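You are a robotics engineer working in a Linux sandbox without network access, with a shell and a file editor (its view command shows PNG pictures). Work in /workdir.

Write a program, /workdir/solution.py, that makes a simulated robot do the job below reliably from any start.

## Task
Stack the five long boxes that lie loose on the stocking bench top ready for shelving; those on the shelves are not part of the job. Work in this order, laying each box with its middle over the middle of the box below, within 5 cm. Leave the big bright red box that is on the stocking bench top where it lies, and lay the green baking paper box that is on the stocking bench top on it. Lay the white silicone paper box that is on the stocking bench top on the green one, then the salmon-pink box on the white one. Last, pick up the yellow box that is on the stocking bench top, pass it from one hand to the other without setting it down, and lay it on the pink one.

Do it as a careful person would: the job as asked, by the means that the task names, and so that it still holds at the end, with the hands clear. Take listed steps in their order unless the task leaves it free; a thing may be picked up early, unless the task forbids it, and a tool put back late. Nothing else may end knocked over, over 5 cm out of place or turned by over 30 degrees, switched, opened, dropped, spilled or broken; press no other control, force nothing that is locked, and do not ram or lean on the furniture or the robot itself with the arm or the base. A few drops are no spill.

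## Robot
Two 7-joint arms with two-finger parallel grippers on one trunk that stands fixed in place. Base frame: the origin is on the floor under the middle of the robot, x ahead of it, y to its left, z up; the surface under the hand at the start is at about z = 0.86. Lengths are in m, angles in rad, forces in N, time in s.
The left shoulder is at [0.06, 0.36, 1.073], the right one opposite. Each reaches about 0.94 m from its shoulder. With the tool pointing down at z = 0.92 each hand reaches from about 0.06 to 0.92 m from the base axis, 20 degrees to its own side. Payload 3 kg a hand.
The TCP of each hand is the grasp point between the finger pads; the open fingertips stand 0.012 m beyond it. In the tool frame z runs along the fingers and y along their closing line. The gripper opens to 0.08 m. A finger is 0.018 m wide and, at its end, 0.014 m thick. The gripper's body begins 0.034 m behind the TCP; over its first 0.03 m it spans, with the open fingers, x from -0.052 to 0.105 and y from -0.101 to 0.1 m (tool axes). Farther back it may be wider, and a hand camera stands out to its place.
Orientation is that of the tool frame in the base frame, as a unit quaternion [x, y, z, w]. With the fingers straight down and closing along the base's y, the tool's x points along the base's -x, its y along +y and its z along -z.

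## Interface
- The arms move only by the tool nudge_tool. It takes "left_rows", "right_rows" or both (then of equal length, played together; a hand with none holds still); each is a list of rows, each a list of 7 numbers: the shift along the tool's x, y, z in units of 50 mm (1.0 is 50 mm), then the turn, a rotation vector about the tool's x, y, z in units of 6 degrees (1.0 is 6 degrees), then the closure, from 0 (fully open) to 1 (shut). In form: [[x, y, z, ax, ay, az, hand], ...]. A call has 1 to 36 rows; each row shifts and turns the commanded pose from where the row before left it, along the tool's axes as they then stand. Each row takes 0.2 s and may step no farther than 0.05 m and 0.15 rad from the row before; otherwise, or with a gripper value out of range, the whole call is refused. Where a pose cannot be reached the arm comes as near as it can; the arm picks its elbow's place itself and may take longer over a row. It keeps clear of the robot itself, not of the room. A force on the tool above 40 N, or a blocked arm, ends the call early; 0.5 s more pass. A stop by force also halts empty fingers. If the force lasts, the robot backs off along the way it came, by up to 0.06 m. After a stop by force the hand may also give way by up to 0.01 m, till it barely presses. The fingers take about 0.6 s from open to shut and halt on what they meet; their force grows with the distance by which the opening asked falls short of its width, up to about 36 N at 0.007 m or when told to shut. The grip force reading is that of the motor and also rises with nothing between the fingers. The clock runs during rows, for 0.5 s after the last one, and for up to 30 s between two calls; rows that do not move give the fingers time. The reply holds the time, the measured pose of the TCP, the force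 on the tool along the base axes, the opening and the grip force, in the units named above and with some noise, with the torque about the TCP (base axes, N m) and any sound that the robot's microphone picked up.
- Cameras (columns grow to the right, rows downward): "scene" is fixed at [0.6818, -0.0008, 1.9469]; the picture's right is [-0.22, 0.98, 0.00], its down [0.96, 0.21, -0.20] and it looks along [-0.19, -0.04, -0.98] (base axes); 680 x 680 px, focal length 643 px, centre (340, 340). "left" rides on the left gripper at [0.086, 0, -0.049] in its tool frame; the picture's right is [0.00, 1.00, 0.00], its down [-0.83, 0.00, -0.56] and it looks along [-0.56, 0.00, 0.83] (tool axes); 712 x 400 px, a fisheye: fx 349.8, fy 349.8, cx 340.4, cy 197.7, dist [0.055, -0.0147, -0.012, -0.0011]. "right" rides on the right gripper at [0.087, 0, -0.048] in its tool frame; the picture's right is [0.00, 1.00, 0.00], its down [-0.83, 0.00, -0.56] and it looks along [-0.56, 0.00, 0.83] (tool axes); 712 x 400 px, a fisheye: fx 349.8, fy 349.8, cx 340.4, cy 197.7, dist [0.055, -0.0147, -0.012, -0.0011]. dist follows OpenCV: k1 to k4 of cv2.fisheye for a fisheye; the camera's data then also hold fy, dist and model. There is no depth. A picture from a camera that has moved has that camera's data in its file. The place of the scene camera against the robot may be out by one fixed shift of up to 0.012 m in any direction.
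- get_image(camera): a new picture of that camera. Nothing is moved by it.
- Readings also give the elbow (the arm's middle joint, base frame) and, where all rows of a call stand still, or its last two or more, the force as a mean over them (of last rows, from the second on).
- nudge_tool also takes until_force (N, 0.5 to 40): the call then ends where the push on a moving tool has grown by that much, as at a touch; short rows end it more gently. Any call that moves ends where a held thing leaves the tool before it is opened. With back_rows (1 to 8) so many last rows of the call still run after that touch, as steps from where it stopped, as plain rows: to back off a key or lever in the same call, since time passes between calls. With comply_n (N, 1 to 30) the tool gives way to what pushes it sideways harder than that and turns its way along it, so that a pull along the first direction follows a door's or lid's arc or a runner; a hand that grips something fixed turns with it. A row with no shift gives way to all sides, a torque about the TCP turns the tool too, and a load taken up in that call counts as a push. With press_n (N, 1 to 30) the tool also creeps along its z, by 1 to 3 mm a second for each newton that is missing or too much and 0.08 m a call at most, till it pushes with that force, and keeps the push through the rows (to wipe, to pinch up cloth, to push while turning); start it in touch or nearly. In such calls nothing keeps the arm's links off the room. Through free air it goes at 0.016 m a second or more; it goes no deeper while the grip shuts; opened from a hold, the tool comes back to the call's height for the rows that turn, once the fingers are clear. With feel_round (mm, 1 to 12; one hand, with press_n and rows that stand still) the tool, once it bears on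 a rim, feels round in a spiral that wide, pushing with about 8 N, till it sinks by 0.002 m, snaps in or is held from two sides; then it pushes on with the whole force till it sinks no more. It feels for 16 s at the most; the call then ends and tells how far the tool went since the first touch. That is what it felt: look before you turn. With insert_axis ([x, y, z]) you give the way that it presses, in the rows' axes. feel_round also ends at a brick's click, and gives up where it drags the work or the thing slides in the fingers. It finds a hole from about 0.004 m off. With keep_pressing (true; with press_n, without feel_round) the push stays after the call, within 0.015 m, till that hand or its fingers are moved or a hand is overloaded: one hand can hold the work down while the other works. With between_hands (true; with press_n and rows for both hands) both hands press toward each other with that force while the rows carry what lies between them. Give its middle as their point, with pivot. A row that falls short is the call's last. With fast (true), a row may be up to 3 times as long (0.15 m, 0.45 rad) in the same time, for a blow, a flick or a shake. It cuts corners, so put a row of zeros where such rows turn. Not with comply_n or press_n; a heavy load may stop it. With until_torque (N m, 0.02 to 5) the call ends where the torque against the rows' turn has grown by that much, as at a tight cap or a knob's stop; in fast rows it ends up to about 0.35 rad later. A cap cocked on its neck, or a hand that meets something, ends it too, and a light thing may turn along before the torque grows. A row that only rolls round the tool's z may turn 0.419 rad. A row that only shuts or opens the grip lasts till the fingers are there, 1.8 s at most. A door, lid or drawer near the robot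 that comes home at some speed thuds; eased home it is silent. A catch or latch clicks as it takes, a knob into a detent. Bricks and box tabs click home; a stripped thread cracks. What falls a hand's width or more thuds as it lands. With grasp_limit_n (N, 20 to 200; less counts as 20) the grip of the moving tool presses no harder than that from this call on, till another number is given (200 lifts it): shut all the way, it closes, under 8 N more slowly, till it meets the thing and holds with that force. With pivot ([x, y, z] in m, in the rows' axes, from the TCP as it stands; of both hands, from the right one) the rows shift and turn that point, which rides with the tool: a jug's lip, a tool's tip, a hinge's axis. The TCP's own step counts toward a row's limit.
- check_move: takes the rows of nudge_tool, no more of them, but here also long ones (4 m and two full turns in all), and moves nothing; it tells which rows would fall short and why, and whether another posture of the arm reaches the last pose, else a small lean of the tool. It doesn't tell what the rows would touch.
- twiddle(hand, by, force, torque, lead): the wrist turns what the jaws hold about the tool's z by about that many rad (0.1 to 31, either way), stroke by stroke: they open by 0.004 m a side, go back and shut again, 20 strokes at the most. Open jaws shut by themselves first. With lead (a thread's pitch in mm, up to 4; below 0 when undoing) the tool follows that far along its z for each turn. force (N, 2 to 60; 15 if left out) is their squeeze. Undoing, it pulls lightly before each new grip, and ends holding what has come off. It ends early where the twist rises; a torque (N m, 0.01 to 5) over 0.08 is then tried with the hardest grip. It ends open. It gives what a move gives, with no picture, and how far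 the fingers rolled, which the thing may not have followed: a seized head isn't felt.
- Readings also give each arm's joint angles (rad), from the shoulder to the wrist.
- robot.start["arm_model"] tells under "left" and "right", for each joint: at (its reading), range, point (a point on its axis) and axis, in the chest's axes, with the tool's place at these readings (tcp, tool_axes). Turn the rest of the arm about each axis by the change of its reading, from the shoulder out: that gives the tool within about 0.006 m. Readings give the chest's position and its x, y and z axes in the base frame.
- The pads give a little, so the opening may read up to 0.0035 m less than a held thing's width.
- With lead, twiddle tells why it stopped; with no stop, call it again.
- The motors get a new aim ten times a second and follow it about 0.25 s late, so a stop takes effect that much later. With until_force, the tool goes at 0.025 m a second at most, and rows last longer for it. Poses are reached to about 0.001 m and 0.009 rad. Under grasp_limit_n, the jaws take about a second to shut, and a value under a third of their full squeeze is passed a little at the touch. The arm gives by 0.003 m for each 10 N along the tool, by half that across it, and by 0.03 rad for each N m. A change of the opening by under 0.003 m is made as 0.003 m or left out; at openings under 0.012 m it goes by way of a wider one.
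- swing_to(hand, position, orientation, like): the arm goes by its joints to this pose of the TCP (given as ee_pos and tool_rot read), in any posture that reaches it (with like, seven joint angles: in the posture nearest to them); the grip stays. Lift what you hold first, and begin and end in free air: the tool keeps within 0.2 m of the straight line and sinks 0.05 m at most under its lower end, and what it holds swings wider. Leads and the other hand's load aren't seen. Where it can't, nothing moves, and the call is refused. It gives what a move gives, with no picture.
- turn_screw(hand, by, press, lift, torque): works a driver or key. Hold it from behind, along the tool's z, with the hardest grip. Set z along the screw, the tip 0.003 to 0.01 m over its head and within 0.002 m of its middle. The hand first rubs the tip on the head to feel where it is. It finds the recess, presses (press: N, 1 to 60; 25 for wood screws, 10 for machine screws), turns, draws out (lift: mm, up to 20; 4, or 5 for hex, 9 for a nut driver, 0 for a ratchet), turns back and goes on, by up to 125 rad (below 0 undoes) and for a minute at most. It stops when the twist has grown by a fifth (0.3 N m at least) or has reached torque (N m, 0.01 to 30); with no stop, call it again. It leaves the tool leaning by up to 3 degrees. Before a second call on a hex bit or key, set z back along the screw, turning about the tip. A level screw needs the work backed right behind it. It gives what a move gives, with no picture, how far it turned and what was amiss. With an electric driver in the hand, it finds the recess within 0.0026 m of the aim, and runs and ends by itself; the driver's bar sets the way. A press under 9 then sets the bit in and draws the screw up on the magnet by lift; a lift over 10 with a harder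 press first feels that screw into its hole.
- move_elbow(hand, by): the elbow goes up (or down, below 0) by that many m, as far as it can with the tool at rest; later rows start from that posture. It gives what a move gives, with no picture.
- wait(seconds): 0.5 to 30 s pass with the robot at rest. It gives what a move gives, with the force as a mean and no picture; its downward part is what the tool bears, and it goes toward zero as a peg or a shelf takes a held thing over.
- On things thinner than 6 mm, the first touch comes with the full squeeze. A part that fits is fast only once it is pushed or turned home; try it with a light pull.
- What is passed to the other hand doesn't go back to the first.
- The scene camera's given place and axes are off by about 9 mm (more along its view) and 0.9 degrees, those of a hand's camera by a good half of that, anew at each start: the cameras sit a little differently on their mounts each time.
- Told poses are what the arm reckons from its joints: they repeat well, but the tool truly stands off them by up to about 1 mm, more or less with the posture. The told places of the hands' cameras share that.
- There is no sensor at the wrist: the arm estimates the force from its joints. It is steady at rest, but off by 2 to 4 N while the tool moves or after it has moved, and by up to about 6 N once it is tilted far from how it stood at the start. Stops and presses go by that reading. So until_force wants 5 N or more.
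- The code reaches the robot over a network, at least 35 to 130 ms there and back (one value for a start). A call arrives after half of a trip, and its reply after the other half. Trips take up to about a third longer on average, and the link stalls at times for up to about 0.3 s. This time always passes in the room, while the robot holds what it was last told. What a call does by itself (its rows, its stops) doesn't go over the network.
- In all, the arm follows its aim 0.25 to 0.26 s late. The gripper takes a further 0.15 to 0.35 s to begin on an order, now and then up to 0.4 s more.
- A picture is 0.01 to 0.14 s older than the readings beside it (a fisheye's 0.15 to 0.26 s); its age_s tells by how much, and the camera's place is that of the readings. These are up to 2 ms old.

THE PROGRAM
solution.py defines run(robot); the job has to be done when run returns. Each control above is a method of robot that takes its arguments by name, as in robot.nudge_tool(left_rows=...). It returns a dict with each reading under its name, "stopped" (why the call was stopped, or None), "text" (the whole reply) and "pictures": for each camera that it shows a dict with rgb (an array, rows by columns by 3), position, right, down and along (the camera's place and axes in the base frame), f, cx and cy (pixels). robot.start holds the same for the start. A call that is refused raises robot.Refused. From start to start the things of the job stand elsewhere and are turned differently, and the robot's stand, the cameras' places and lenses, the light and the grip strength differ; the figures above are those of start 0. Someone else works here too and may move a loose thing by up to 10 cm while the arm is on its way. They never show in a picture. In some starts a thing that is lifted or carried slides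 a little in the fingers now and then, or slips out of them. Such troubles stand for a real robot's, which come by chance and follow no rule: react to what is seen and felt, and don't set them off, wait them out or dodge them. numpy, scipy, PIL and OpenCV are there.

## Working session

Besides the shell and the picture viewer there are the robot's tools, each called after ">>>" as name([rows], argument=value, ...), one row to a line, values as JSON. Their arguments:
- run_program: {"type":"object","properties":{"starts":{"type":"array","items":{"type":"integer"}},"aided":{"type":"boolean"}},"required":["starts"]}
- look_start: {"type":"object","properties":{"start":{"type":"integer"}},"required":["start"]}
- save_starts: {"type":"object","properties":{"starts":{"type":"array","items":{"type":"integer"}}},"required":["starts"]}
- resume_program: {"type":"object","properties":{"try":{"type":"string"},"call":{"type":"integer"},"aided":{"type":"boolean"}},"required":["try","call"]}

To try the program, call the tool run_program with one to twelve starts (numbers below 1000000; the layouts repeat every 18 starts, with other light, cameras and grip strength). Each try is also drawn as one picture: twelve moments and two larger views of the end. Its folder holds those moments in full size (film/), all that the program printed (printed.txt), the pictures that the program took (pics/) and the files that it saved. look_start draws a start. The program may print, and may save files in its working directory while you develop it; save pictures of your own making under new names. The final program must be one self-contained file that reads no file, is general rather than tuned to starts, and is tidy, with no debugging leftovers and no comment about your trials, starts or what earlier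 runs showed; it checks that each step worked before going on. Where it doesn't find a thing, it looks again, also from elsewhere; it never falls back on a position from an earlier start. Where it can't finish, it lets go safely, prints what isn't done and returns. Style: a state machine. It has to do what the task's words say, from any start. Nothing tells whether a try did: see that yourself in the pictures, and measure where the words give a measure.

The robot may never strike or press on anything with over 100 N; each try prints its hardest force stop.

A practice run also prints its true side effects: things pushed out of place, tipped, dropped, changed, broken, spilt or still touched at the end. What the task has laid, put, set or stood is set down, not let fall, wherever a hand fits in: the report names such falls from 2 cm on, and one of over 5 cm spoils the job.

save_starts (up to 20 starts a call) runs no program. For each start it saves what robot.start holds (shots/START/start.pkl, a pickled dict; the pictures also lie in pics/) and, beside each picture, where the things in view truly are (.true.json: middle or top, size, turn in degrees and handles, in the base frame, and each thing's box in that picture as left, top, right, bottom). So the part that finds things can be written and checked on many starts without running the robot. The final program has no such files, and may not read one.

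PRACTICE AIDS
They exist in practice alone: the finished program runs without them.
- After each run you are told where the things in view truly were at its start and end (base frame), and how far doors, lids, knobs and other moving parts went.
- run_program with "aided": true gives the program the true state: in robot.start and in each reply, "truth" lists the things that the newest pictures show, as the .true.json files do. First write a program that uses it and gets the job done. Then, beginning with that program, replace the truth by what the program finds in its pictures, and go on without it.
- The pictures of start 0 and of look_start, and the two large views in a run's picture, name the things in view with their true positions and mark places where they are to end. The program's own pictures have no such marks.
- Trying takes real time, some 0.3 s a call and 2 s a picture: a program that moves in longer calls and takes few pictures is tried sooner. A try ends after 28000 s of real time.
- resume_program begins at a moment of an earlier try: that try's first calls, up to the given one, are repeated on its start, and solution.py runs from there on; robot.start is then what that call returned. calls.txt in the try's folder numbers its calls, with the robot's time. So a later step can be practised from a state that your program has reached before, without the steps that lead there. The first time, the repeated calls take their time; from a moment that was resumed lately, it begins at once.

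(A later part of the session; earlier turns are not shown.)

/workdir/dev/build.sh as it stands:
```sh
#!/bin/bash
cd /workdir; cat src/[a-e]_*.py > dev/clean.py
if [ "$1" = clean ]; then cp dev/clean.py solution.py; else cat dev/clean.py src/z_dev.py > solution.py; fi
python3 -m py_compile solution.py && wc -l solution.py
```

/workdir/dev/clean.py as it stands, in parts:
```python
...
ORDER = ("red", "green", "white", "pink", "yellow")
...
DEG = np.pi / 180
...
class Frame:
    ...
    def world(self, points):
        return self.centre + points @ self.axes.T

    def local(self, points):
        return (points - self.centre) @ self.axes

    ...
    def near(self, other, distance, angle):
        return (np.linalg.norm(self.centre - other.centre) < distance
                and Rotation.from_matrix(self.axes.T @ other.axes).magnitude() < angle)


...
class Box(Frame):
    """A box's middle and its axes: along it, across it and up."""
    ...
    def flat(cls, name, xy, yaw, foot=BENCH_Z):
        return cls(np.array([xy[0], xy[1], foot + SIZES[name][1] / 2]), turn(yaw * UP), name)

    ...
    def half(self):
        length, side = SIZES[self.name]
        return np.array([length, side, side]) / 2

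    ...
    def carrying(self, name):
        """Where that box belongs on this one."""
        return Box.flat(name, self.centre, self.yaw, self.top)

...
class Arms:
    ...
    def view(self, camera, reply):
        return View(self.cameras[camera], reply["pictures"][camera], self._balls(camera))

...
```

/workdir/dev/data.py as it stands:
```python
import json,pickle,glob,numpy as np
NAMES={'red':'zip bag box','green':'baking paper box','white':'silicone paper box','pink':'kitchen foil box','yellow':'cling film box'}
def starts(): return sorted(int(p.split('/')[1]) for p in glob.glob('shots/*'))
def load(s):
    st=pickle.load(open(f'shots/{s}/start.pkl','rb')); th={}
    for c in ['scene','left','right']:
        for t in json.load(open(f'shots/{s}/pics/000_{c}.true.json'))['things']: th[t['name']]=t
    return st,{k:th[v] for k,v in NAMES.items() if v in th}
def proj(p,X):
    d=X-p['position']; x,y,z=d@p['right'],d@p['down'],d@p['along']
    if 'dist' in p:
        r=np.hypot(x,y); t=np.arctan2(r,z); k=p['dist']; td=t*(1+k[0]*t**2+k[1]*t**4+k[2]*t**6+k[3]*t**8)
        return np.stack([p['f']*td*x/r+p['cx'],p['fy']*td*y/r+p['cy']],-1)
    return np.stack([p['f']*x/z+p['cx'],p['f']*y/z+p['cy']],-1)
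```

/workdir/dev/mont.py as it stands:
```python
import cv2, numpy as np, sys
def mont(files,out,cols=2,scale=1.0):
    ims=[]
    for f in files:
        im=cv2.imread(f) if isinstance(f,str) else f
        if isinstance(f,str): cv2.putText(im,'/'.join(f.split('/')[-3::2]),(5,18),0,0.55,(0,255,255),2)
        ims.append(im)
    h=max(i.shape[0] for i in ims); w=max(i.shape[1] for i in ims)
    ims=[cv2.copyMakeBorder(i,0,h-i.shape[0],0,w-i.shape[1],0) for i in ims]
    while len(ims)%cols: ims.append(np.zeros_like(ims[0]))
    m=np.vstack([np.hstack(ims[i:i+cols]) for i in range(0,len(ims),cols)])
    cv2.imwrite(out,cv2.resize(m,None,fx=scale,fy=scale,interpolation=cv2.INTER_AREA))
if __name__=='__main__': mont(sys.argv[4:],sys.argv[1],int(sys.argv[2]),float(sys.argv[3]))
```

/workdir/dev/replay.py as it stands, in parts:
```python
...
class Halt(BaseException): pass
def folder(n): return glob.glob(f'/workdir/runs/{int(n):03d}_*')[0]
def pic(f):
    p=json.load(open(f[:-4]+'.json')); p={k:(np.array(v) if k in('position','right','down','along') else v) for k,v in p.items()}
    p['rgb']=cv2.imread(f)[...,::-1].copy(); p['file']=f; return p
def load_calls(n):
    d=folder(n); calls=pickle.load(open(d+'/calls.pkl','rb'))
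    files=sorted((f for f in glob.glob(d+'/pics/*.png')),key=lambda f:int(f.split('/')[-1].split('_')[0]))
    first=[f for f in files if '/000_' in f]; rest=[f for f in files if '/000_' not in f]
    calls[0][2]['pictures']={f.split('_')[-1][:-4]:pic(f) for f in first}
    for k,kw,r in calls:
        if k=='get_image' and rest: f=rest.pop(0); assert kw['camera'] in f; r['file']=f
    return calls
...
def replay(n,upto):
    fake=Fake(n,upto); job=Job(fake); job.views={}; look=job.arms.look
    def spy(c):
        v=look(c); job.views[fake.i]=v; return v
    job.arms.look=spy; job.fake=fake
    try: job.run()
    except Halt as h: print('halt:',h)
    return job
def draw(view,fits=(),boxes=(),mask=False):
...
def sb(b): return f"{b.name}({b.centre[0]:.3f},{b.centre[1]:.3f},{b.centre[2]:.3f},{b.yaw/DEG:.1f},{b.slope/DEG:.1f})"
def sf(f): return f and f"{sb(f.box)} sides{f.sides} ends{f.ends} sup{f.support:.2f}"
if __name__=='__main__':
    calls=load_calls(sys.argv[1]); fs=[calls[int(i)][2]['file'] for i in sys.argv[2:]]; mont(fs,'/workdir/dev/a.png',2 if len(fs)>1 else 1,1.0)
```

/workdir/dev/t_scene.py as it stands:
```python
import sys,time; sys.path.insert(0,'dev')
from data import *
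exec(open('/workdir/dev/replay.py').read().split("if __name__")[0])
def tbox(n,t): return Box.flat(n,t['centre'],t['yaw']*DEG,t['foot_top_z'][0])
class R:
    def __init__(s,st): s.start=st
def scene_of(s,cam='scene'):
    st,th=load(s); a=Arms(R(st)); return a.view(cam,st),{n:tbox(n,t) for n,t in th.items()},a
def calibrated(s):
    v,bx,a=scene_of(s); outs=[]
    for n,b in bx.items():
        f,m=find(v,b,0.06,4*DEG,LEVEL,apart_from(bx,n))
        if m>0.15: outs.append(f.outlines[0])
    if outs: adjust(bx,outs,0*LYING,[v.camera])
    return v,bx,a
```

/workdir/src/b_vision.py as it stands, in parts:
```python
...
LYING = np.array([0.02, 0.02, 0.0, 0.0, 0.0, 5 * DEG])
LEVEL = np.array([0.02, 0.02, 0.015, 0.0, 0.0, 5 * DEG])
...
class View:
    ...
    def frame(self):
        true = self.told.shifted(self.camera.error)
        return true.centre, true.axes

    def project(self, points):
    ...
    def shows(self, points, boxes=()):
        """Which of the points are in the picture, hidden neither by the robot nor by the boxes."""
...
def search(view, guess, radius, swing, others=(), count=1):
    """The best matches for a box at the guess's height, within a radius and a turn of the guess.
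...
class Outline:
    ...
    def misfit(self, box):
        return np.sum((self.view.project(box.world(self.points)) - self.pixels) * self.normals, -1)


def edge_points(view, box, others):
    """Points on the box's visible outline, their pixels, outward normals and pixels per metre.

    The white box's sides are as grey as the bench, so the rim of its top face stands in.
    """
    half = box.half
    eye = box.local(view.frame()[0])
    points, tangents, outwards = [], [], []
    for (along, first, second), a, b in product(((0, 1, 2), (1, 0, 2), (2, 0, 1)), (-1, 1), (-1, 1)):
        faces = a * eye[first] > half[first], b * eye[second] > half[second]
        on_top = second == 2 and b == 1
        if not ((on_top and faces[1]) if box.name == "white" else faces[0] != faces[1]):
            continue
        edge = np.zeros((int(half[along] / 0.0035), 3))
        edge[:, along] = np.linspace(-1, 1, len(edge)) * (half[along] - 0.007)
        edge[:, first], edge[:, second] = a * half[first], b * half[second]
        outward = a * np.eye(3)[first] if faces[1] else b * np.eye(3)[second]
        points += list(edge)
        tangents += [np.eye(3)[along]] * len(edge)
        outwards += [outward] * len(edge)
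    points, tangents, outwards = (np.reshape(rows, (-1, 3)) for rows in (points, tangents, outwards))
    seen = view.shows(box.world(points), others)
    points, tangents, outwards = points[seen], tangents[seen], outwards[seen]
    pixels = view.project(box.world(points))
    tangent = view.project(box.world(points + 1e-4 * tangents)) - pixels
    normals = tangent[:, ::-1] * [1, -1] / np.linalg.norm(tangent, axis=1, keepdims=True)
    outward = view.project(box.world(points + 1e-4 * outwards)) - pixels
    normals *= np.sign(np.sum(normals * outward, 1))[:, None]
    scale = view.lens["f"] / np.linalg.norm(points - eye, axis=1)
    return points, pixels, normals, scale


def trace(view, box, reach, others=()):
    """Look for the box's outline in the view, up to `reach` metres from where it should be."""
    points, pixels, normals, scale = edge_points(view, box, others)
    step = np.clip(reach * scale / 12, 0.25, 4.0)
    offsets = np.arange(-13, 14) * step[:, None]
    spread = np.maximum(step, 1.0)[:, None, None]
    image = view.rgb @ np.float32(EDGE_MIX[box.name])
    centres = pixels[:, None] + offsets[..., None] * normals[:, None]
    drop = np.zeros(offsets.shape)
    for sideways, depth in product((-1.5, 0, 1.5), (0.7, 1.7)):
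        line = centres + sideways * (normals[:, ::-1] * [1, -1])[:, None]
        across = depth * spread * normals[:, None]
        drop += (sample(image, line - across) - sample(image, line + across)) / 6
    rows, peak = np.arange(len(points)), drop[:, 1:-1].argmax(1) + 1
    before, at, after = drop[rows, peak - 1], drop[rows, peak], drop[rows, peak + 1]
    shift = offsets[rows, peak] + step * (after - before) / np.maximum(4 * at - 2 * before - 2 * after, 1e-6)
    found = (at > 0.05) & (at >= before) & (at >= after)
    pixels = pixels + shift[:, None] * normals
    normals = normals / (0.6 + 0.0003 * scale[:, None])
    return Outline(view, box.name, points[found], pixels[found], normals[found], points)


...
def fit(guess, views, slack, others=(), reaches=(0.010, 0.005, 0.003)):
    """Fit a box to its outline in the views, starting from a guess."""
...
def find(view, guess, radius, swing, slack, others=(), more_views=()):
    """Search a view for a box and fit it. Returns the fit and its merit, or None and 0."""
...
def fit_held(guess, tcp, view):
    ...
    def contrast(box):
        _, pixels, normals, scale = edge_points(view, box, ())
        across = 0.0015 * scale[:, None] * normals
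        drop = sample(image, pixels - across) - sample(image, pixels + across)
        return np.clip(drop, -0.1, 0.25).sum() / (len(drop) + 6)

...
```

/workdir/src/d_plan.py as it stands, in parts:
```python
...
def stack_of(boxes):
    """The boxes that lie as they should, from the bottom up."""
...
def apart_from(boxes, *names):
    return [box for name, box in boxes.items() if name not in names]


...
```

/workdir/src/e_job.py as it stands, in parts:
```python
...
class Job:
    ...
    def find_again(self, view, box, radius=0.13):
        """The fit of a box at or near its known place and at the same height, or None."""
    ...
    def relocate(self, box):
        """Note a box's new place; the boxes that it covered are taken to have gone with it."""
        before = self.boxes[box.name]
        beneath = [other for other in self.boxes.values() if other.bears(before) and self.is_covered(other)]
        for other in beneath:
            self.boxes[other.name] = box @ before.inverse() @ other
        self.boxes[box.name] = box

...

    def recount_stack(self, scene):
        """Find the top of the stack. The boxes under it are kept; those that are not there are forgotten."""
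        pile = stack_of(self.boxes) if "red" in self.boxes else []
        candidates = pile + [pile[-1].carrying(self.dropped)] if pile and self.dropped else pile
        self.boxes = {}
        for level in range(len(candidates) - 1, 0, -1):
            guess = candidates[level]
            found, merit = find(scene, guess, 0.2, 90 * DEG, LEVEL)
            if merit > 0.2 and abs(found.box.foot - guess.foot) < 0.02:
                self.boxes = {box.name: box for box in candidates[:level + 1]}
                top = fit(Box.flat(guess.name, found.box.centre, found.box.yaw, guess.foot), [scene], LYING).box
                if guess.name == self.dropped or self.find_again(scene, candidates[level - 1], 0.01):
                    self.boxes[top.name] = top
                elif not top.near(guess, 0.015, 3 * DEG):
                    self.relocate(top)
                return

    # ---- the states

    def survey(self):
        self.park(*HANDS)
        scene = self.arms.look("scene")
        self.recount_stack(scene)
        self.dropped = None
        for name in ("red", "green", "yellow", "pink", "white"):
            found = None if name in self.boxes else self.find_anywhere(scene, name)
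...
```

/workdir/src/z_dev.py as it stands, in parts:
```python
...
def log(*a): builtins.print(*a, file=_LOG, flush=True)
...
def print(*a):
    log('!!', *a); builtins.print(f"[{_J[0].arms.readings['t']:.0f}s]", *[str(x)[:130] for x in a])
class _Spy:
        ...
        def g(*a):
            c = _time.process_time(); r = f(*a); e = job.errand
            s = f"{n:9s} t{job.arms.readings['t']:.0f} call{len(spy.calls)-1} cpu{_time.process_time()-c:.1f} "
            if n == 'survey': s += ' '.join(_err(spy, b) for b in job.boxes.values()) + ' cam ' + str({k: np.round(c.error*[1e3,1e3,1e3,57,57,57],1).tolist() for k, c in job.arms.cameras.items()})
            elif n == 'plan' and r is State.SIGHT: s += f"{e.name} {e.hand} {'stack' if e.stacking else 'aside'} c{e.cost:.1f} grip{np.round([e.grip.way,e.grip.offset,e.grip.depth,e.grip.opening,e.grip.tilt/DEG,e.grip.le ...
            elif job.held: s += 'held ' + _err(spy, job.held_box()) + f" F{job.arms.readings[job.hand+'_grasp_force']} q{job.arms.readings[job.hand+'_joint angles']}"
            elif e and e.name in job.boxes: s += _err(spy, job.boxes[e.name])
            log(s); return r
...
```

>>> run_program(starts=[0,1,2,3,4,5], aided=true)

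```text
start 0: the program ran to its end; ended at 762 s after 405 calls; force stops 0; side effects: none; picture: runs/011_start0/film.png
truly, at the start (base frame, m): baking paper box middle [0.465, -0.147, 0.889], turned -93.0 degrees; zip bag box middle [0.67, -0.251, 0.891], turned 78.0 degrees; silicone paper box middle [0.832, -0.12, 0.885], turned -97.0 degrees; kitchen foil box middle [0.755, 0.23, 0.888], turned -90.0 degrees; cling film box middle [0.525, 0.251, 0.885], turned 77.0 degrees; front carton flap middle [0.894, 0.205, 1.007], turned to 128.0 degrees (shut 0.0, open 150.0)
truly, at the end (base frame, m): baking paper box middle [0.672, -0.249, 0.95], turned -101.0 degrees; zip bag box middle [0.67, -0.251, 0.891], turned 79.0 degrees; silicone paper box middle [0.672, -0.249, 1.004], turned -101.0 degrees; kitchen foil box middle [0.675, -0.247, 1.057], turned -101.0 degrees; cling film box middle [0.677, -0.246, 1.109], turned 79.0 degrees; ink pad middle [0.52, 0.55, 0.868], turned -90.0 degrees; sponge middle [0.52, 0.7, 0.876]
truly, parts that move: front carton flap turns from 0 (shut) to 150 (open) degrees: 128 at the start, 128 to 128.1 on the way, 128.1 at the end; right carton flap turns from 0 (shut) to 150 (open) degrees: 112 at the start, 112 to 112 on the way, 112 at the end; right cupboard door turns from 0 (shut) to 105 (open) degrees: 0 at the start, 0 to 0 on the way, 0 at the end; left carton flap turns from 0 (shut) to 150 (open) degrees: 108 at the start, 108 to 108 on the way, 108 at the end; clear key slides from 0 (shut) to 4 (open) mm: -0 at the start, -0 to -0 on the way, -0 at the end; back carton flap turns from 0 (shut) to 150 (open) degrees: 102 at the start, 102 to 102 on the way, 102 at the end; station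 power switch turns from -12 (shut) to 12 (open) degrees: 12 at the start, 12 to 12 on the way, 12 at the end; print key slides from 0 (shut) to 4 (open) mm: -0 at the start, -0 to -0 on the way, -0 at the end
[264s] Setback in plan: the red box is not to be seen
[302s] Setback in plan: the red box is not to be seen
[340s] Setback in plan: the red box is not to be seen
[378s] Setback in plan: the red box is not to be seen
[416s] Setback in plan: the red box is not to be seen
[454s] Setback in plan: the red box is not to be seen
[493s] Setback in plan: the red box is not to be seen
[531s] Setback in plan: the red box is not to be seen
[569s] Setback in plan: the red box is not to be seen
[608s] Setback in plan: the red box is not to be seen
[647s] Setback in plan: the red box is not to be seen
[686s] Setback in plan: the red box is not to be seen
[724s] Setback in plan: the red box is not to be seen
[762s] Setback in plan: the red box is not to be seen
[762s] Not done. Not seen to be stacked: green, white, pink, yellow

start 1: the program ran to its end; ended at 196 s after 123 calls; force stops 0; side effects: none; picture: runs/011_start1/film.png
truly, at the start (base frame, m): baking paper box middle [0.413, -0.263, 0.889], turned -94.0 degrees; zip bag box middle [0.566, -0.36, 0.891], turned 94.0 degrees; silicone paper box middle [0.709, -0.268, 0.885], turned -87.0 degrees; kitchen foil box middle [0.705, 0.18, 0.888], turned -90.0 degrees; cling film box middle [0.467, 0.108, 0.885], turned 6.0 degrees; front carton flap middle [0.844, 0.155, 1.007], turned to 128.0 degrees (shut 0.0, open 150.0); delivery note middle [0.66, 0.37, 0.86], turned -94.0 degrees; rubber stamp middle [0.78, 0.365, 0.899], turned -82.0 degrees; handle bag roll middle [0.929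, 0.157, 0.935], turned -90.0 degrees; handle bag roll middle [0.902, 0.157, 0.89], turned -90.0 degrees; left carton flap middle [0.955, 0.326, 1.011], turned to 108.0 degrees (shut 0.0, open 150.0); right carton flap middle [0.955, -0.019, 1.01], turned to 112.0 degrees (shut 0.0, open 150.0); open carton middle [0.955, 0.155, 0.916], turned -90.0 degrees; handle bag roll middle [0.955, 0.155, 0.89], turned -90.0 degrees; handle bag roll middle [0.981, 0.155, 0.935], turned -90.0 degrees; clear key middle [0.843, 0.454, 0.901], slid to -0.0 (shut 0.0, open 0.004)
truly, at the end (base frame, m): baking paper box middle [0.567, -0.361, 0.951], turned -86.0 degrees; zip bag box middle [0.566, -0.36, 0.891], turned 94.0 degrees; silicone paper box middle [0.564, -0.362, 1.004], turned -86.0 degrees; kitchen foil box middle [0.56, -0.359, 1.057], turned -86.0 degrees; cling film box middle [0.558, -0.361, 1.109], turned 94.0 degrees; sponge middle [0.47, 0.65, 0.876]; ink pad middle [0.47, 0.5, 0.868], turned -90.0 degrees
truly, parts that move: front carton flap turns from 0 (shut) to 150 (open) degrees: 128 at the start, 128 to 128 on the way, 128 at the end; left carton flap turns from 0 (shut) to 150 (open) degrees: 108 at the start, 108 to 108 on the way, 108 at the end; right carton flap turns from 0 (shut) to 150 (open) degrees: 112 at the start, 112 to 112 on the way, 112 at the end; clear key slides from 0 (shut) to 4 (open) mm: -0 at the start, -0 to -0 on the way, -0 at the end
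[196s] The five boxes are stacked.

start 2: the program ran to its end; ended at 161 s after 104 calls; force stops 0; side effects: none; picture: runs/011_start2/film.png
truly, at the start (base frame, m): baking paper box middle [0.528, 0.048, 0.889], turned 3.0 degrees; zip bag box middle [0.591, -0.198, 0.891], turned 102.0 degrees; silicone paper box middle [0.78, -0.118, 0.885], turned -88.0 degrees; kitchen foil box middle [0.705, 0.28, 0.888], turned -90.0 degrees; cling film box middle [0.509, 0.205, 0.885], turned -29.0 degrees; front carton flap middle [0.844, 0.255, 1.007], turned to 128.0 degrees (shut 0.0, open 150.0); delivery note middle [0.66, 0.47, 0.86], turned -94.0 degrees; rubber stamp middle [0.78, 0.465, 0.899], turned -82.0 degrees; ink pad middle [0.47, 0.6, 0.868], turned -90.0 degrees; handle bag roll middle [0.929, 0.257, 0.935], turned -90.0 degrees
truly, at the end (base frame, m): baking paper box middle [0.592, -0.196, 0.951], turned -78.0 degrees; zip bag box middle [0.591, -0.198, 0.891], turned 102.0 degrees; silicone paper box middle [0.594, -0.195, 1.004], turned -78.0 degrees; kitchen foil box middle [0.595, -0.193, 1.057], turned -78.0 degrees; cling film box middle [0.596, -0.19, 1.109], turned -78.0 degrees; ink pad middle [0.47, 0.6, 0.868], turned -90.0 degrees; sponge middle [0.47, 0.75, 0.876]
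truly, parts that move: front carton flap turns from 0 (shut) to 150 (open) degrees: 128 at the start, 128 to 128 on the way, 128 at the end; right carton flap turns from 0 (shut) to 150 (open) degrees: 112 at the start, 112 to 112 on the way, 112 at the end; left carton flap turns from 0 (shut) to 150 (open) degrees: 108 at the start, 108 to 108 on the way, 108 at the end; clear key slides from 0 (shut) to 4 (open) mm: -0 at the start, -0 to -0 on the way, -0 at the end
[161s] The five boxes are stacked.

start 3: the program ran to its end; ended at 220 s after 140 calls; force stops 0; side effects: none; picture: runs/011_start3/film.png
truly, at the start (base frame, m): baking paper box middle [0.487, -0.232, 0.889], turned -66.0 degrees; zip bag box middle [0.684, -0.181, 0.891], turned 88.0 degrees; silicone paper box middle [0.79, -0.2, 0.885], turned -90.0 degrees; kitchen foil box middle [0.755, 0.18, 0.888], turned -90.0 degrees; cling film box middle [0.499, 0.217, 0.885], turned 107.0 degrees; delivery note middle [0.71, 0.37, 0.86], turned -94.0 degrees; front carton flap middle [0.894, 0.155, 1.007], turned to 128.0 degrees (shut 0.0, open 150.0); ink pad middle [0.52, 0.5, 0.868], turned -90.0 degrees
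truly, at the end (base frame, m): baking paper box middle [0.686, -0.18, 0.95], turned -93.0 degrees; zip bag box middle [0.684, -0.181, 0.891], turned 88.0 degrees; silicone paper box middle [0.687, -0.18, 1.004], turned -93.0 degrees; kitchen foil box middle [0.69, -0.178, 1.057], turned -93.0 degrees; cling film box middle [0.69, -0.18, 1.109], turned 87.0 degrees; sponge middle [0.52, 0.65, 0.876]; ink pad middle [0.52, 0.5, 0.868], turned -90.0 degrees
truly, parts that move: front carton flap turns from 0 (shut) to 150 (open) degrees: 128 at the start, 128 to 128 on the way, 128 at the end; right carton flap turns from 0 (shut) to 150 (open) degrees: 112 at the start, 112 to 112 on the way, 112 at the end; right cupboard door turns from 0 (shut) to 105 (open) degrees: 0 at the start, 0 to 0 on the way, 0 at the end; left carton flap turns from 0 (shut) to 150 (open) degrees: 108 at the start, 108 to 108 on the way, 108 at the end; clear key slides from 0 (shut) to 4 (open) mm: -0 at the start, -0 to -0 on the way, -0 at the end
[220s] The five boxes are stacked.

start 4: the program ran to its end; ended at 167 s after 104 calls; force stops 0; side effects: none; picture: runs/011_start4/film.png
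truly, at the start (base frame, m): baking paper box middle [0.506, -0.39, 0.889], turned -89.0 degrees; zip bag box middle [0.672, -0.485, 0.891], turned 98.0 degrees; silicone paper box middle [0.8, -0.183, 0.885], turned -88.0 degrees; kitchen foil box middle [0.705, 0.08, 0.888], turned -90.0 degrees; cling film box middle [0.413, 0.172, 0.885], turned -95.0 degrees; front carton flap middle [0.844, 0.055, 1.007], turned to 128.0 degrees (shut 0.0, open 150.0); delivery note middle [0.66, 0.27, 0.86], turned -94.0 degrees; rubber stamp middle [0.78, 0.265, 0.899], turned -82.0 degrees
truly, at the end (base frame, m): baking paper box middle [0.674, -0.486, 0.951], turned -82.0 degrees; zip bag box middle [0.672, -0.485, 0.891], turned 98.0 degrees; silicone paper box middle [0.673, -0.487, 1.004], turned -83.0 degrees; kitchen foil box middle [0.67, -0.479, 1.057], turned -82.0 degrees; cling film box middle [0.669, -0.48, 1.109], turned -83.0 degrees; sponge middle [0.47, 0.55, 0.876]; ink pad middle [0.47, 0.4, 0.868], turned -90.0 degrees
truly, parts that move: front carton flap turns from 0 (shut) to 150 (open) degrees: 128 at the start, 128 to 128 on the way, 128 at the end; right carton flap turns from 0 (shut) to 150 (open) degrees: 112 at the start, 112 to 112 on the way, 112 at the end; back carton flap turns from 0 (shut) to 150 (open) degrees: 102 at the start, 102 to 102 on the way, 102 at the end; left carton flap turns from 0 (shut) to 150 (open) degrees: 108 at the start, 108 to 108 on the way, 108 at the end; clear key slides from 0 (shut) to 4 (open) mm: -0 at the start, -0 to -0 on the way, -0 at the end
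[167s] The five boxes are stacked.

start 5: the program ran to its end; ended at 161 s after 106 calls; force stops 0; side effects: none; picture: runs/011_start5/film.png
truly, at the start (base frame, m): baking paper box middle [0.447, -0.324, 0.889], turned 110.0 degrees; zip bag box middle [0.593, -0.29, 0.891], turned -90.0 degrees; silicone paper box middle [0.759, -0.269, 0.885], turned 89.0 degrees; kitchen foil box middle [0.705, 0.08, 0.888], turned -90.0 degrees; cling film box middle [0.498, 0.028, 0.885], turned -40.0 degrees; front carton flap middle [0.844, 0.055, 1.007], turned to 128.0 degrees (shut 0.0, open 150.0); delivery note middle [0.66, 0.27, 0.86], turned -94.0 degrees
truly, at the end (base frame, m): baking paper box middle [0.593, -0.29, 0.95], turned 90.0 degrees; zip bag box middle [0.593, -0.29, 0.891], turned -90.0 degrees; silicone paper box middle [0.592, -0.288, 1.004], turned 90.0 degrees; kitchen foil box middle [0.591, -0.286, 1.057], turned -90.0 degrees; cling film box middle [0.589, -0.287, 1.109], turned -90.0 degrees; sponge middle [0.47, 0.55, 0.876]; ink pad middle [0.47, 0.4, 0.868], turned -90.0 degrees
truly, parts that move: front carton flap turns from 0 (shut) to 150 (open) degrees: 128 at the start, 128 to 128 on the way, 128 at the end; right carton flap turns from 0 (shut) to 150 (open) degrees: 112 at the start, 112 to 112 on the way, 112 at the end; left carton flap turns from 0 (shut) to 150 (open) degrees: 108 at the start, 108 to 108 on the way, 108 at the end; clear key slides from 0 (shut) to 4 (open) mm: -0 at the start, -0 to -0 on the way, -0 at the end; top bench drawer slides from 0 (shut) to 400 (open) mm: 0 at the start, 0 to 0 on the way, 0 at the end; print key slides from 0 (shut) to 4 (open) mm: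 -0 at the start, -0 to -0 on the way, -0 at the end
[161s] The five boxes are stacked.
```

```bash
cd /workdir && cat > dev/sum.py <<'E'
import sys,glob,re
for d in sorted(glob.glob(f'/workdir/runs/{int(sys.argv[1]):03d}_*'),key=lambda d:int(d.split('start')[1])):
    if len(sys.argv)>2 and d.split('start')[1] not in sys.argv[2:]: continue
    L=open(d+'/log.txt').read().split('\n'); out=[]; worst={}; prev=''; n=0
    for l in L:
        k=l.split(' ')[0]
        for m in re.finditer(r'e\[(-?\d+),(-?\d+),(-?\d+),(-?[\d.]+),t(\d+)',l):
            v=[abs(float(x)) for x in m.groups()]; w=worst.setdefault(k,[0]*5); worst[k]=[max(a,b) for a,b in zip(w,v)]
        if k=='plan' and 'grip' in l:
            p=l.split(); g=re.search(r'grip\[(.*?)\]',l).group(1).replace(' ','').split(',')
            out.append(f"{p[4][0]}{p[5][0].upper()}{'>' if p[6]=='aside' else ''}"+('' if g[1:]==['0.0','0.023','0.08','0.0','0.0'] else '['+','.join(x.replace('0.0','.0') if len(x)>3 else x[:-2] for x in g[1:])+']'))
        if k=='sight' and prev=='grasp': out.append('(relook)')
        if (k=='!!' and 'are stacked' not in l) or 'MOVED' in l or ('stop call' in l and 'as was asked' not in l) or 'Error' in l:
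            n+=1
            if n<7: out.append('\n      '+l.strip()[:170]+'\n     ')
        if k: prev=k
    print(d.split('/')[-1],' '.join(out))
    print('      err',' '.join(f"{k}:{'/'.join(f'{x:g}' for x in v[:4])}" for k,v in worst.items() if k in('survey','sight','grasp','pass_over','aim','verify')))
E
python3 dev/sum.py 11; grep -n "verify\|survey" runs/011_start0/log.txt | cut -c1-200 | head -10
```

```text
011_start0 wR>[.038,.015,.08,0,0] gR wR pL> pR yL[.056,.019,.08,8,0] 
      !! Setback in plan: the red box is not to be seen
      
      !! Setback in plan: the red box is not to be seen
      
      !! Setback in plan: the red box is not to be seen
      
      !! Setback in plan: the red box is not to be seen
      
      !! Setback in plan: the red box is not to be seen
      
      !! Setback in plan: the red box is not to be seen
     
      err survey:103/18/205/2.3 sight:2/2/1/0.5 grasp:1/1/8/0.5 verify:2/2/1/0.5 aim:3/0/1/0.7 pass_over:4/0/0/0.1
011_start1 gR wR pL> pR yL[.056,.019,.08,8,0]
      err survey:2/3/1/0.6 sight:3/3/1/0.4 grasp:4/0/3/0.9 aim:2/0/3/0.3 verify:2/3/1/0.3 pass_over:4/0/4/0.2
011_start2 gR[0,.019,.08,0,0] wR pL[.02,.023,.08,0,0] yL[.056,.019,.08,8,0]
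      err survey:2/2/1/0.5 sight:2/2/1/0.3 grasp:1/0/1/0.5 aim:1/0/1/0.3 verify:2/2/1/0.5 pass_over:12/0/0/0.2
011_start3 wR>[0,.015,.08,0,0] gR wR pL> pR yL[.056,.019,.08,8,0]
      err survey:2/3/1/0.4 sight:4/3/1/0.4 grasp:2/1/2/0.5 verify:3/3/1/0.3 aim:1/1/1/0.3 pass_over:4/1/2/0.3
011_start4 gR wR[.02,.023,.08,0,0] pR yL[.056,.019,.08,8,0]
      err survey:2/2/1/0.6 sight:3/2/1/0.3 grasp:3/0/3/0.3 aim:6/0/2/0.7 verify:2/1/1/0.6 pass_over:2/0/2/0.3
011_start5 gR[-.02,.023,.08,0,0] wR pR yL[.056,.019,.08,8,0]
      err survey:2/1/1/0.3 sight:3/2/1/0.3 grasp:2/1/4/0.3 aim:1/0/1/0.2 verify:2/1/1/0.1 pass_over:2/0/1/0.3
1:survey    t7 call5 cpu3.3 r(0.672,-0.251,0.891,79,0.0)e[-0,-2,0,0.6,t0] g(0.466,-0.147,0.889,87,0.0)e[0,-1,0,-0.0,t0] y(0.524,0.250,0.885,77,0.0)e[-1,1,0,0.1,t0] p(0.756,0.230,0.887,90,0.0)e[0,-1,-1
7:verify    t38 call22 cpu0.0 w(0.823,-0.279,0.885,75,0.0)e[2,-2,0,0.0,t0]
14:verify    t67 call43 cpu0.0 g(0.673,-0.247,0.951,79,0.0)e[2,-1,0,-0.3,t0]
21:verify    t95 call64 cpu0.0 w(0.674,-0.249,1.005,79,0.0)e[1,-2,0,-0.0,t0]
27:verify    t125 call82 cpu0.0 p(0.640,0.138,0.887,75,0.0)e[-2,2,0,0.5,t0]
34:verify    t162 call104 cpu0.0 p(0.677,-0.247,1.058,79,0.0)e[0,-2,1,-0.4,t0]
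42:verify    t221 call138 cpu0.0 y(0.678,-0.246,1.110,78,0.0)e[-0,-1,1,-0.5,t0]
44:survey    t264 call158 cpu9.8 y(0.671,-0.350,0.905,77,0.0)e[-103,-18,-204,-2.3,t0] cam {'scene': [4.6, 8.3, 9.2, 0.9, 1.5, -1.0], 'right': [-3.6, 9.8, -3.0, 0.4, -0.1, 0.4], 'left': [2.1, 1.6, 3.2,
47:survey    t302 call177 cpu9.6 y(0.671,-0.350,0.904,77,0.0)e[-103,-18,-205,-2.3,t0] cam {'scene': [4.6, 8.3, 9.2, 0.9, 1.5, -1.0], 'right': [-3.6, 9.8, -3.0, 0.4, -0.1, 0.4], 'left': [2.1, 1.6, 3.2,
50:survey    t340 call196 cpu9.4 y(0.671,-0.350,0.904,77,0.0)e[-103,-18,-205,-2.3,t0] cam {'scene': [4.6, 8.3, 9.2, 0.9, 1.5, -1.0], 'right': [-3.6, 9.8, -3.0, 0.4, -0.1, 0.4], 'left': [2.1, 1.6, 3.2,
```

```bash
cd /workdir && sed -n 35,44p runs/011_start0/log.txt | cut -c1-200; cat > /tmp/t.py <<'E'
exec(open('/workdir/dev/replay.py').read().split("if __name__")[0].replace("f'/workdir/runs/{int(n):03d}_*'","f'/workdir/runs/{n}*'"))
j=replay('011_start0',139); v=j.arms.view('scene',{'pictures':{'scene':pic(j.fake.calls[140][2]['file'])}})
j.arms.readings=j.fake.calls[139][2]
b=j.boxes['yellow']
print(search(v,b,0.2,90*DEG)); f=fit(b,[v],LYING); print(sf(f)); print(find(v,b,0.2,90*DEG,LEVEL)[1])
mont([draw(v,[f],mask=True)],'dev/a.png',1,1.0)
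E
sed -i "s#def folder(n): .*#def folder(n): return glob.glob(f'/workdir/runs/{int(n):03d}_*' if isinstance(n,int) else f'/workdir/runs/{int(n.split(\":\")[0]):03d}_start{n.split(\":\")[1]}')[0]#" dev/replay.py; sed -i "1s#.*#exec(open('/workdir/dev/replay.py').read().split('if __name__')[0])#; s/'011_start0'/'11:0'/" /tmp/t.py; python3 /tmp/t.py
```

```text
plan      t162 call104 cpu0.1 yellow left stack c3.1 grip[1.0, 0.056, 0.019, 0.08, 8.0, 0.0] goal [ 0.677 -0.247  1.11 ] 79 meet [0.53 0.   0.96]
sight     t169 call107 cpu0.2 y(0.523,0.249,0.885,77,0.0)e[-2,2,0,0.4,t0]
grasp     t179 call114 cpu0.3 held y(0.522,0.252,0.916,77,0.6)e[-1,1,2,-0.0,t0] F18.3 q[0.846, 0.065, -0.757, 2.443, 0.281, 0.689, -1.929]
pass_over t204 call126 cpu0.6 held y(0.528,0.005,0.951,90,0.3)e[4,0,0,0.1,t0] F18.7 q[-0.37, 0.288, 0.953, 2.204, -0.206, 0.709, -0.866]
aim       t209 call129 cpu0.3 held y(0.519,-0.220,1.134,79,0.4)e[-1,0,0,0.7,t0] F18.6 q[-0.688, -0.468, 0.735, 2.26, 0.45, 1.248, -1.525]
   stop call 133 stopped in row 7 (right hand): the force on the tool changed by as much as was asked; the  at [0.6668, -0.2951, 1.1093] F [-0.2, 0.8, -2.6]
lay       t220 call136 cpu0.4 y(0.677,-0.247,1.110,79,0.0)e[-1,-0,1,-0.4,t0]
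verify    t221 call138 cpu0.0 y(0.678,-0.246,1.110,78,0.0)e[-0,-1,1,-0.5,t0]
plan      t221 call138 cpu0.0 y(0.678,-0.246,1.110,78,0.0)e[-0,-1,1,-0.5,t0]
survey    t264 call158 cpu9.8 y(0.671,-0.350,0.905,77,0.0)e[-103,-18,-204,-2.3,t0] cam {'scene': [4.6, 8.3, 9.2, 0.9, 1.5, -1.0], 'right': [-3.6, 9.8, -3.0, 0.4, -0.1, 0.4], 'left': [2.1, 1.6, 3.2, 0.
halt: limit
[(Box(centre=array([ 0.67803853, -0.24634806,  1.11      ]), axes=array([[ 0.19960727, -0.97987598,  0.        ],
       [ 0.97987598,  0.19960727,  0.        ],
       [ 0.        ,  0.        ,  1.        ]]), name='yellow'), 0.8345280885696411)]
yellow(0.679,-0.253,1.110,79.2,0.0) sides44 ends21 sup0.68
0.8345280885696411
```

View /workdir/dev/a.png

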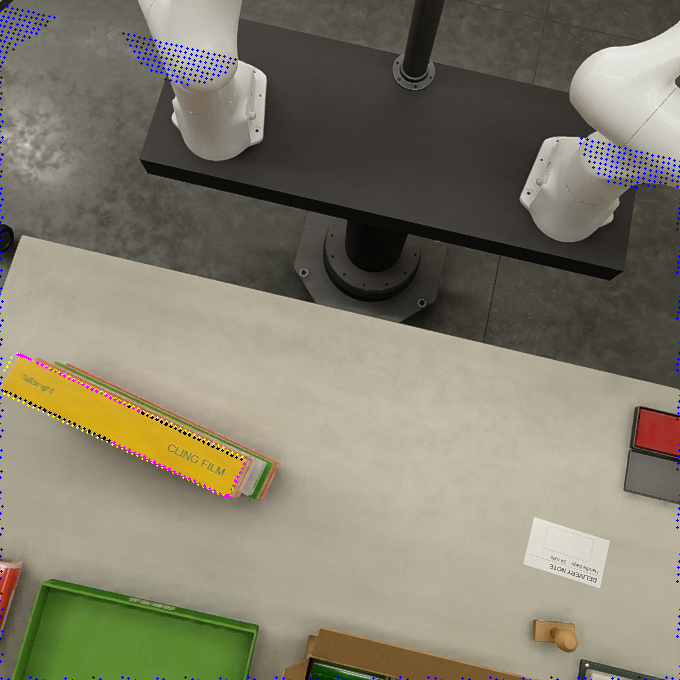

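```bash
cd /workdir && cat > /tmp/t.py <<'E'
exec(open('/workdir/dev/t_scene.py').read())
j=replay('11:0',139); j.arms.readings=j.fake.calls[139][2]; v=j.arms.view('scene',{'pictures':{'scene':pic(j.fake.calls[140][2]['file'])}})
b=j.boxes['yellow']; f=find(v,b,0.2,90*DEG,LEVEL)[0]; print(sf(f))
im=cv2.resize(v.lens['rgb'][330:520,0:300,::-1],None,fx=4,fy=4,interpolation=cv2.INTER_CUBIC)
t=tbox('yellow',j.fake.truth['yellow'])
for u in edge_points(v,t,())[1]: cv2.circle(im,tuple(np.int32((u-[0,330])*4).tolist()),2,(255,0,0),-1)
o=trace(v,t,0.006)
for u in o.pixels: cv2.circle(im,tuple(np.int32((u-[0,330])*4).tolist()),2,(255,0,255),-1)
cv2.imwrite('dev/a.png',im)
E={n:[] for n in ORDER}
for s in starts():
    v,bx,a=calibrated(s)
    for n,b in bx.items():
        o=trace(v,b,0.005,apart_from(bx,n)); m=-o.misfit(b)/np.linalg.norm(o.normals,axis=1)
        l,r=(o.points[:,1]>b.half[1]-1e-6),(o.points[:,1]<-b.half[1]+1e-6)
        if l.sum()>25 and r.sum()>25: E[n].append((np.median(m[l])+np.median(m[r]))/2)
for n in E: print(n,len(E[n]),np.percentile(E[n],[0,10,50,90,100]).round(2))
E
python3 /tmp/t.py
```

```text
halt: limit
yellow(0.680,-0.256,1.089,78.7,0.0) sides90 ends28 sup1.00
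red 56 [-1.64 -0.87 -0.13  0.01  0.2 ]
green 42 [-1.46 -1.02 -0.42 -0.13  0.25]
white 58 [-0.3  -0.24 -0.1   0.02  0.27]
pink 51 [-1.27 -0.54 -0.19  0.26  0.34]
yellow 25 [-1.4  -0.56 -0.19  0.14  0.19]
```

View /workdir/dev/a.png

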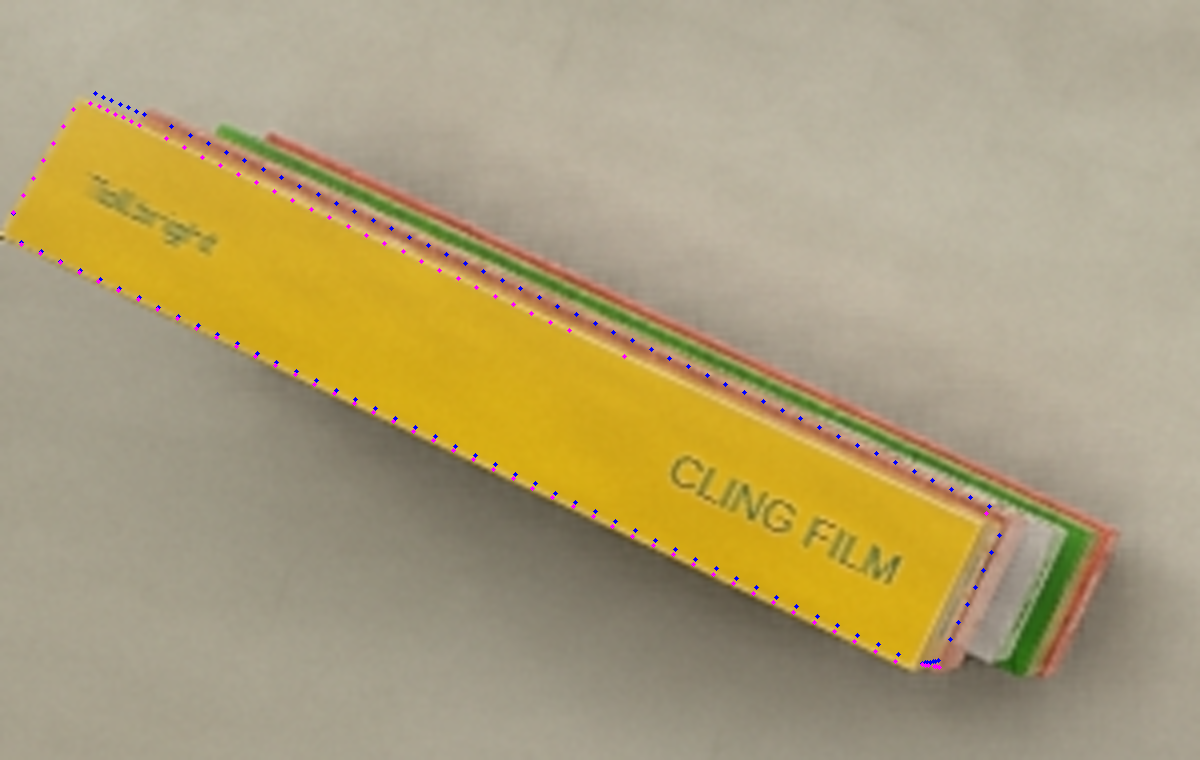

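```bash
cd /workdir && python3 - <<'E'
p='src/b_vision.py'; s=open(p).read()
i=s.index('def edge_points('); j=s.index('def trace(')
s=s[:i]+'''def edge_points(view, box, others):
    """Points on the box's visible outline: their pixels, outward normals, pixels per metre and noise.

    The white box's sides are as grey as the bench, so the rim of its top face stands in. A face
    that is seen at a grazing angle may not show its colour, so the outline lies anywhere on it.
    """
    half = box.half
    eye = box.local(view.frame()[0])
    rows = []
    for (along, first, second), a, b in product(((0, 1, 2), (1, 0, 2), (2, 0, 1)), (-1, 1), (-1, 1)):
        heights = a * eye[first] - half[first], b * eye[second] - half[second]
        on_top = second == 2 and b == 1 and heights[1] > 0
        if not (on_top if box.name == "white" else (heights[0] > 0) != (heights[1] > 0)):
            continue
        across, sign, height = (first, a, heights[1]) if heights[1] > 0 else (second, b, heights[0])
        edge = np.zeros((int(half[along] / 0.0035), 3))
        edge[:, along] = np.linspace(-1, 1, len(edge)) * (half[along] - 0.007)
        edge[:, first], edge[:, second] = a * half[first], b * half[second]
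        slant = height / np.linalg.norm(edge - eye, axis=1)
        grazing = (slant < 0.15) & (across == 2)
        edge[grazing, across] = 0.0
        rows += [[*point, *np.eye(3)[along], *(sign * np.eye(3)[across]), blur]
                 for point, blur in zip(edge, grazing * slant * half[across])]
    rows = np.reshape(rows, (-1, 10))
    points, tangents, outwards, blurs = np.hsplit(rows[view.shows(box.world(rows[:, :3]), others)], (3, 6, 9))
    pixels = view.project(box.world(points))
    tangent = view.project(box.world(points + 1e-4 * tangents)) - pixels
    normals = tangent[:, ::-1] * [1, -1] / np.linalg.norm(tangent, axis=1, keepdims=True)
    outward = view.project(box.world(points + 1e-4 * outwards)) - pixels
    normals *= np.sign(np.sum(normals * outward, 1))[:, None]
    scale = view.lens["f"] / np.linalg.norm(points - eye, axis=1)
    return points, pixels, normals, scale, 0.6 + (0.0003 + 0.6 * blurs[:, 0]) * scale


'''+s[j:]
s=s.replace("    points, pixels, normals, scale = edge_points(view, box, others)\n","    points, pixels, normals, scale, noise = edge_points(view, box, others)\n")
s=s.replace("    normals = normals / (0.6 + 0.0003 * scale[:, None])\n","    normals = normals / noise[:, None]\n")
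s=s.replace("_, pixels, normals, scale = edge_points(view, box, ())","_, pixels, normals, scale, _ = edge_points(view, box, ())")
open(p,'w').write(s)

p='src/e_job.py'; s=open(p).read()
i=s.index('    def recount_stack('); j=s.index('    # ---- the states')
s=s[:i]+'''    def recount_stack(self, scene):
        """Find the top of the stack. The boxes under it are kept; the others are to be found anew."""
        pile = stack_of(self.boxes) if "red" in self.boxes else []
        if pile and ORDER[len(pile):len(pile) + 1] == (self.dropped,):
            pile.append(pile[-1].carrying(self.dropped))
        self.boxes = {}
        while len(pile) > 1:
            guess = pile.pop()
            found, merit = find(scene, guess, 0.15, 90 * DEG, LYING)
            on_bench = Box.flat(guess.name, guess.centre, guess.yaw)
            in_place = found and found.box.near(guess, 0.015, 3 * DEG)
            if merit > 0.15 and (in_place or merit > find(scene, on_bench, 0.3, 90 * DEG, LYING)[1]):
                self.boxes = {box.name: box for box in (*pile, guess)}
                if guess.name == self.dropped or not in_place and self.find_again(scene, pile[-1], 0.01):
                    self.boxes[guess.name] = found.box
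                elif not in_place:
                    self.relocate(found.box)
                return

'''+s[j:]
open(p,'w').write(s)
E
dev/build.sh; python3 /tmp/t.py; cat > /tmp/t.py <<'E'
exec(open('/workdir/dev/t_scene.py').read())
j=replay('11:0',141); print([sb(b) for b in j.boxes.values()])
E
python3 /tmp/t.py
```

```text
1540 solution.py
halt: mismatch at 54: nudge_tool get_image
None
red 56 [-1.41 -0.81 -0.15  0.02  0.19]
green 51 [-1.62 -1.15 -0.44 -0.13  0.53]
white 58 [-0.31 -0.24 -0.12  0.03  0.28]
pink 51 [-1.29 -0.41 -0.04  0.86  1.27]
yellow 25 [-1.28 -0.35 -0.02  0.16  0.23]
halt: mismatch at 54: nudge_tool get_image
['red(0.672,-0.252,0.891,78.6,0.0)', 'yellow(0.524,0.250,0.885,77.2,0.0)', 'pink(0.756,0.230,0.887,90.0,0.0)', 'green(0.674,-0.247,0.951,78.8,0.0)']
```

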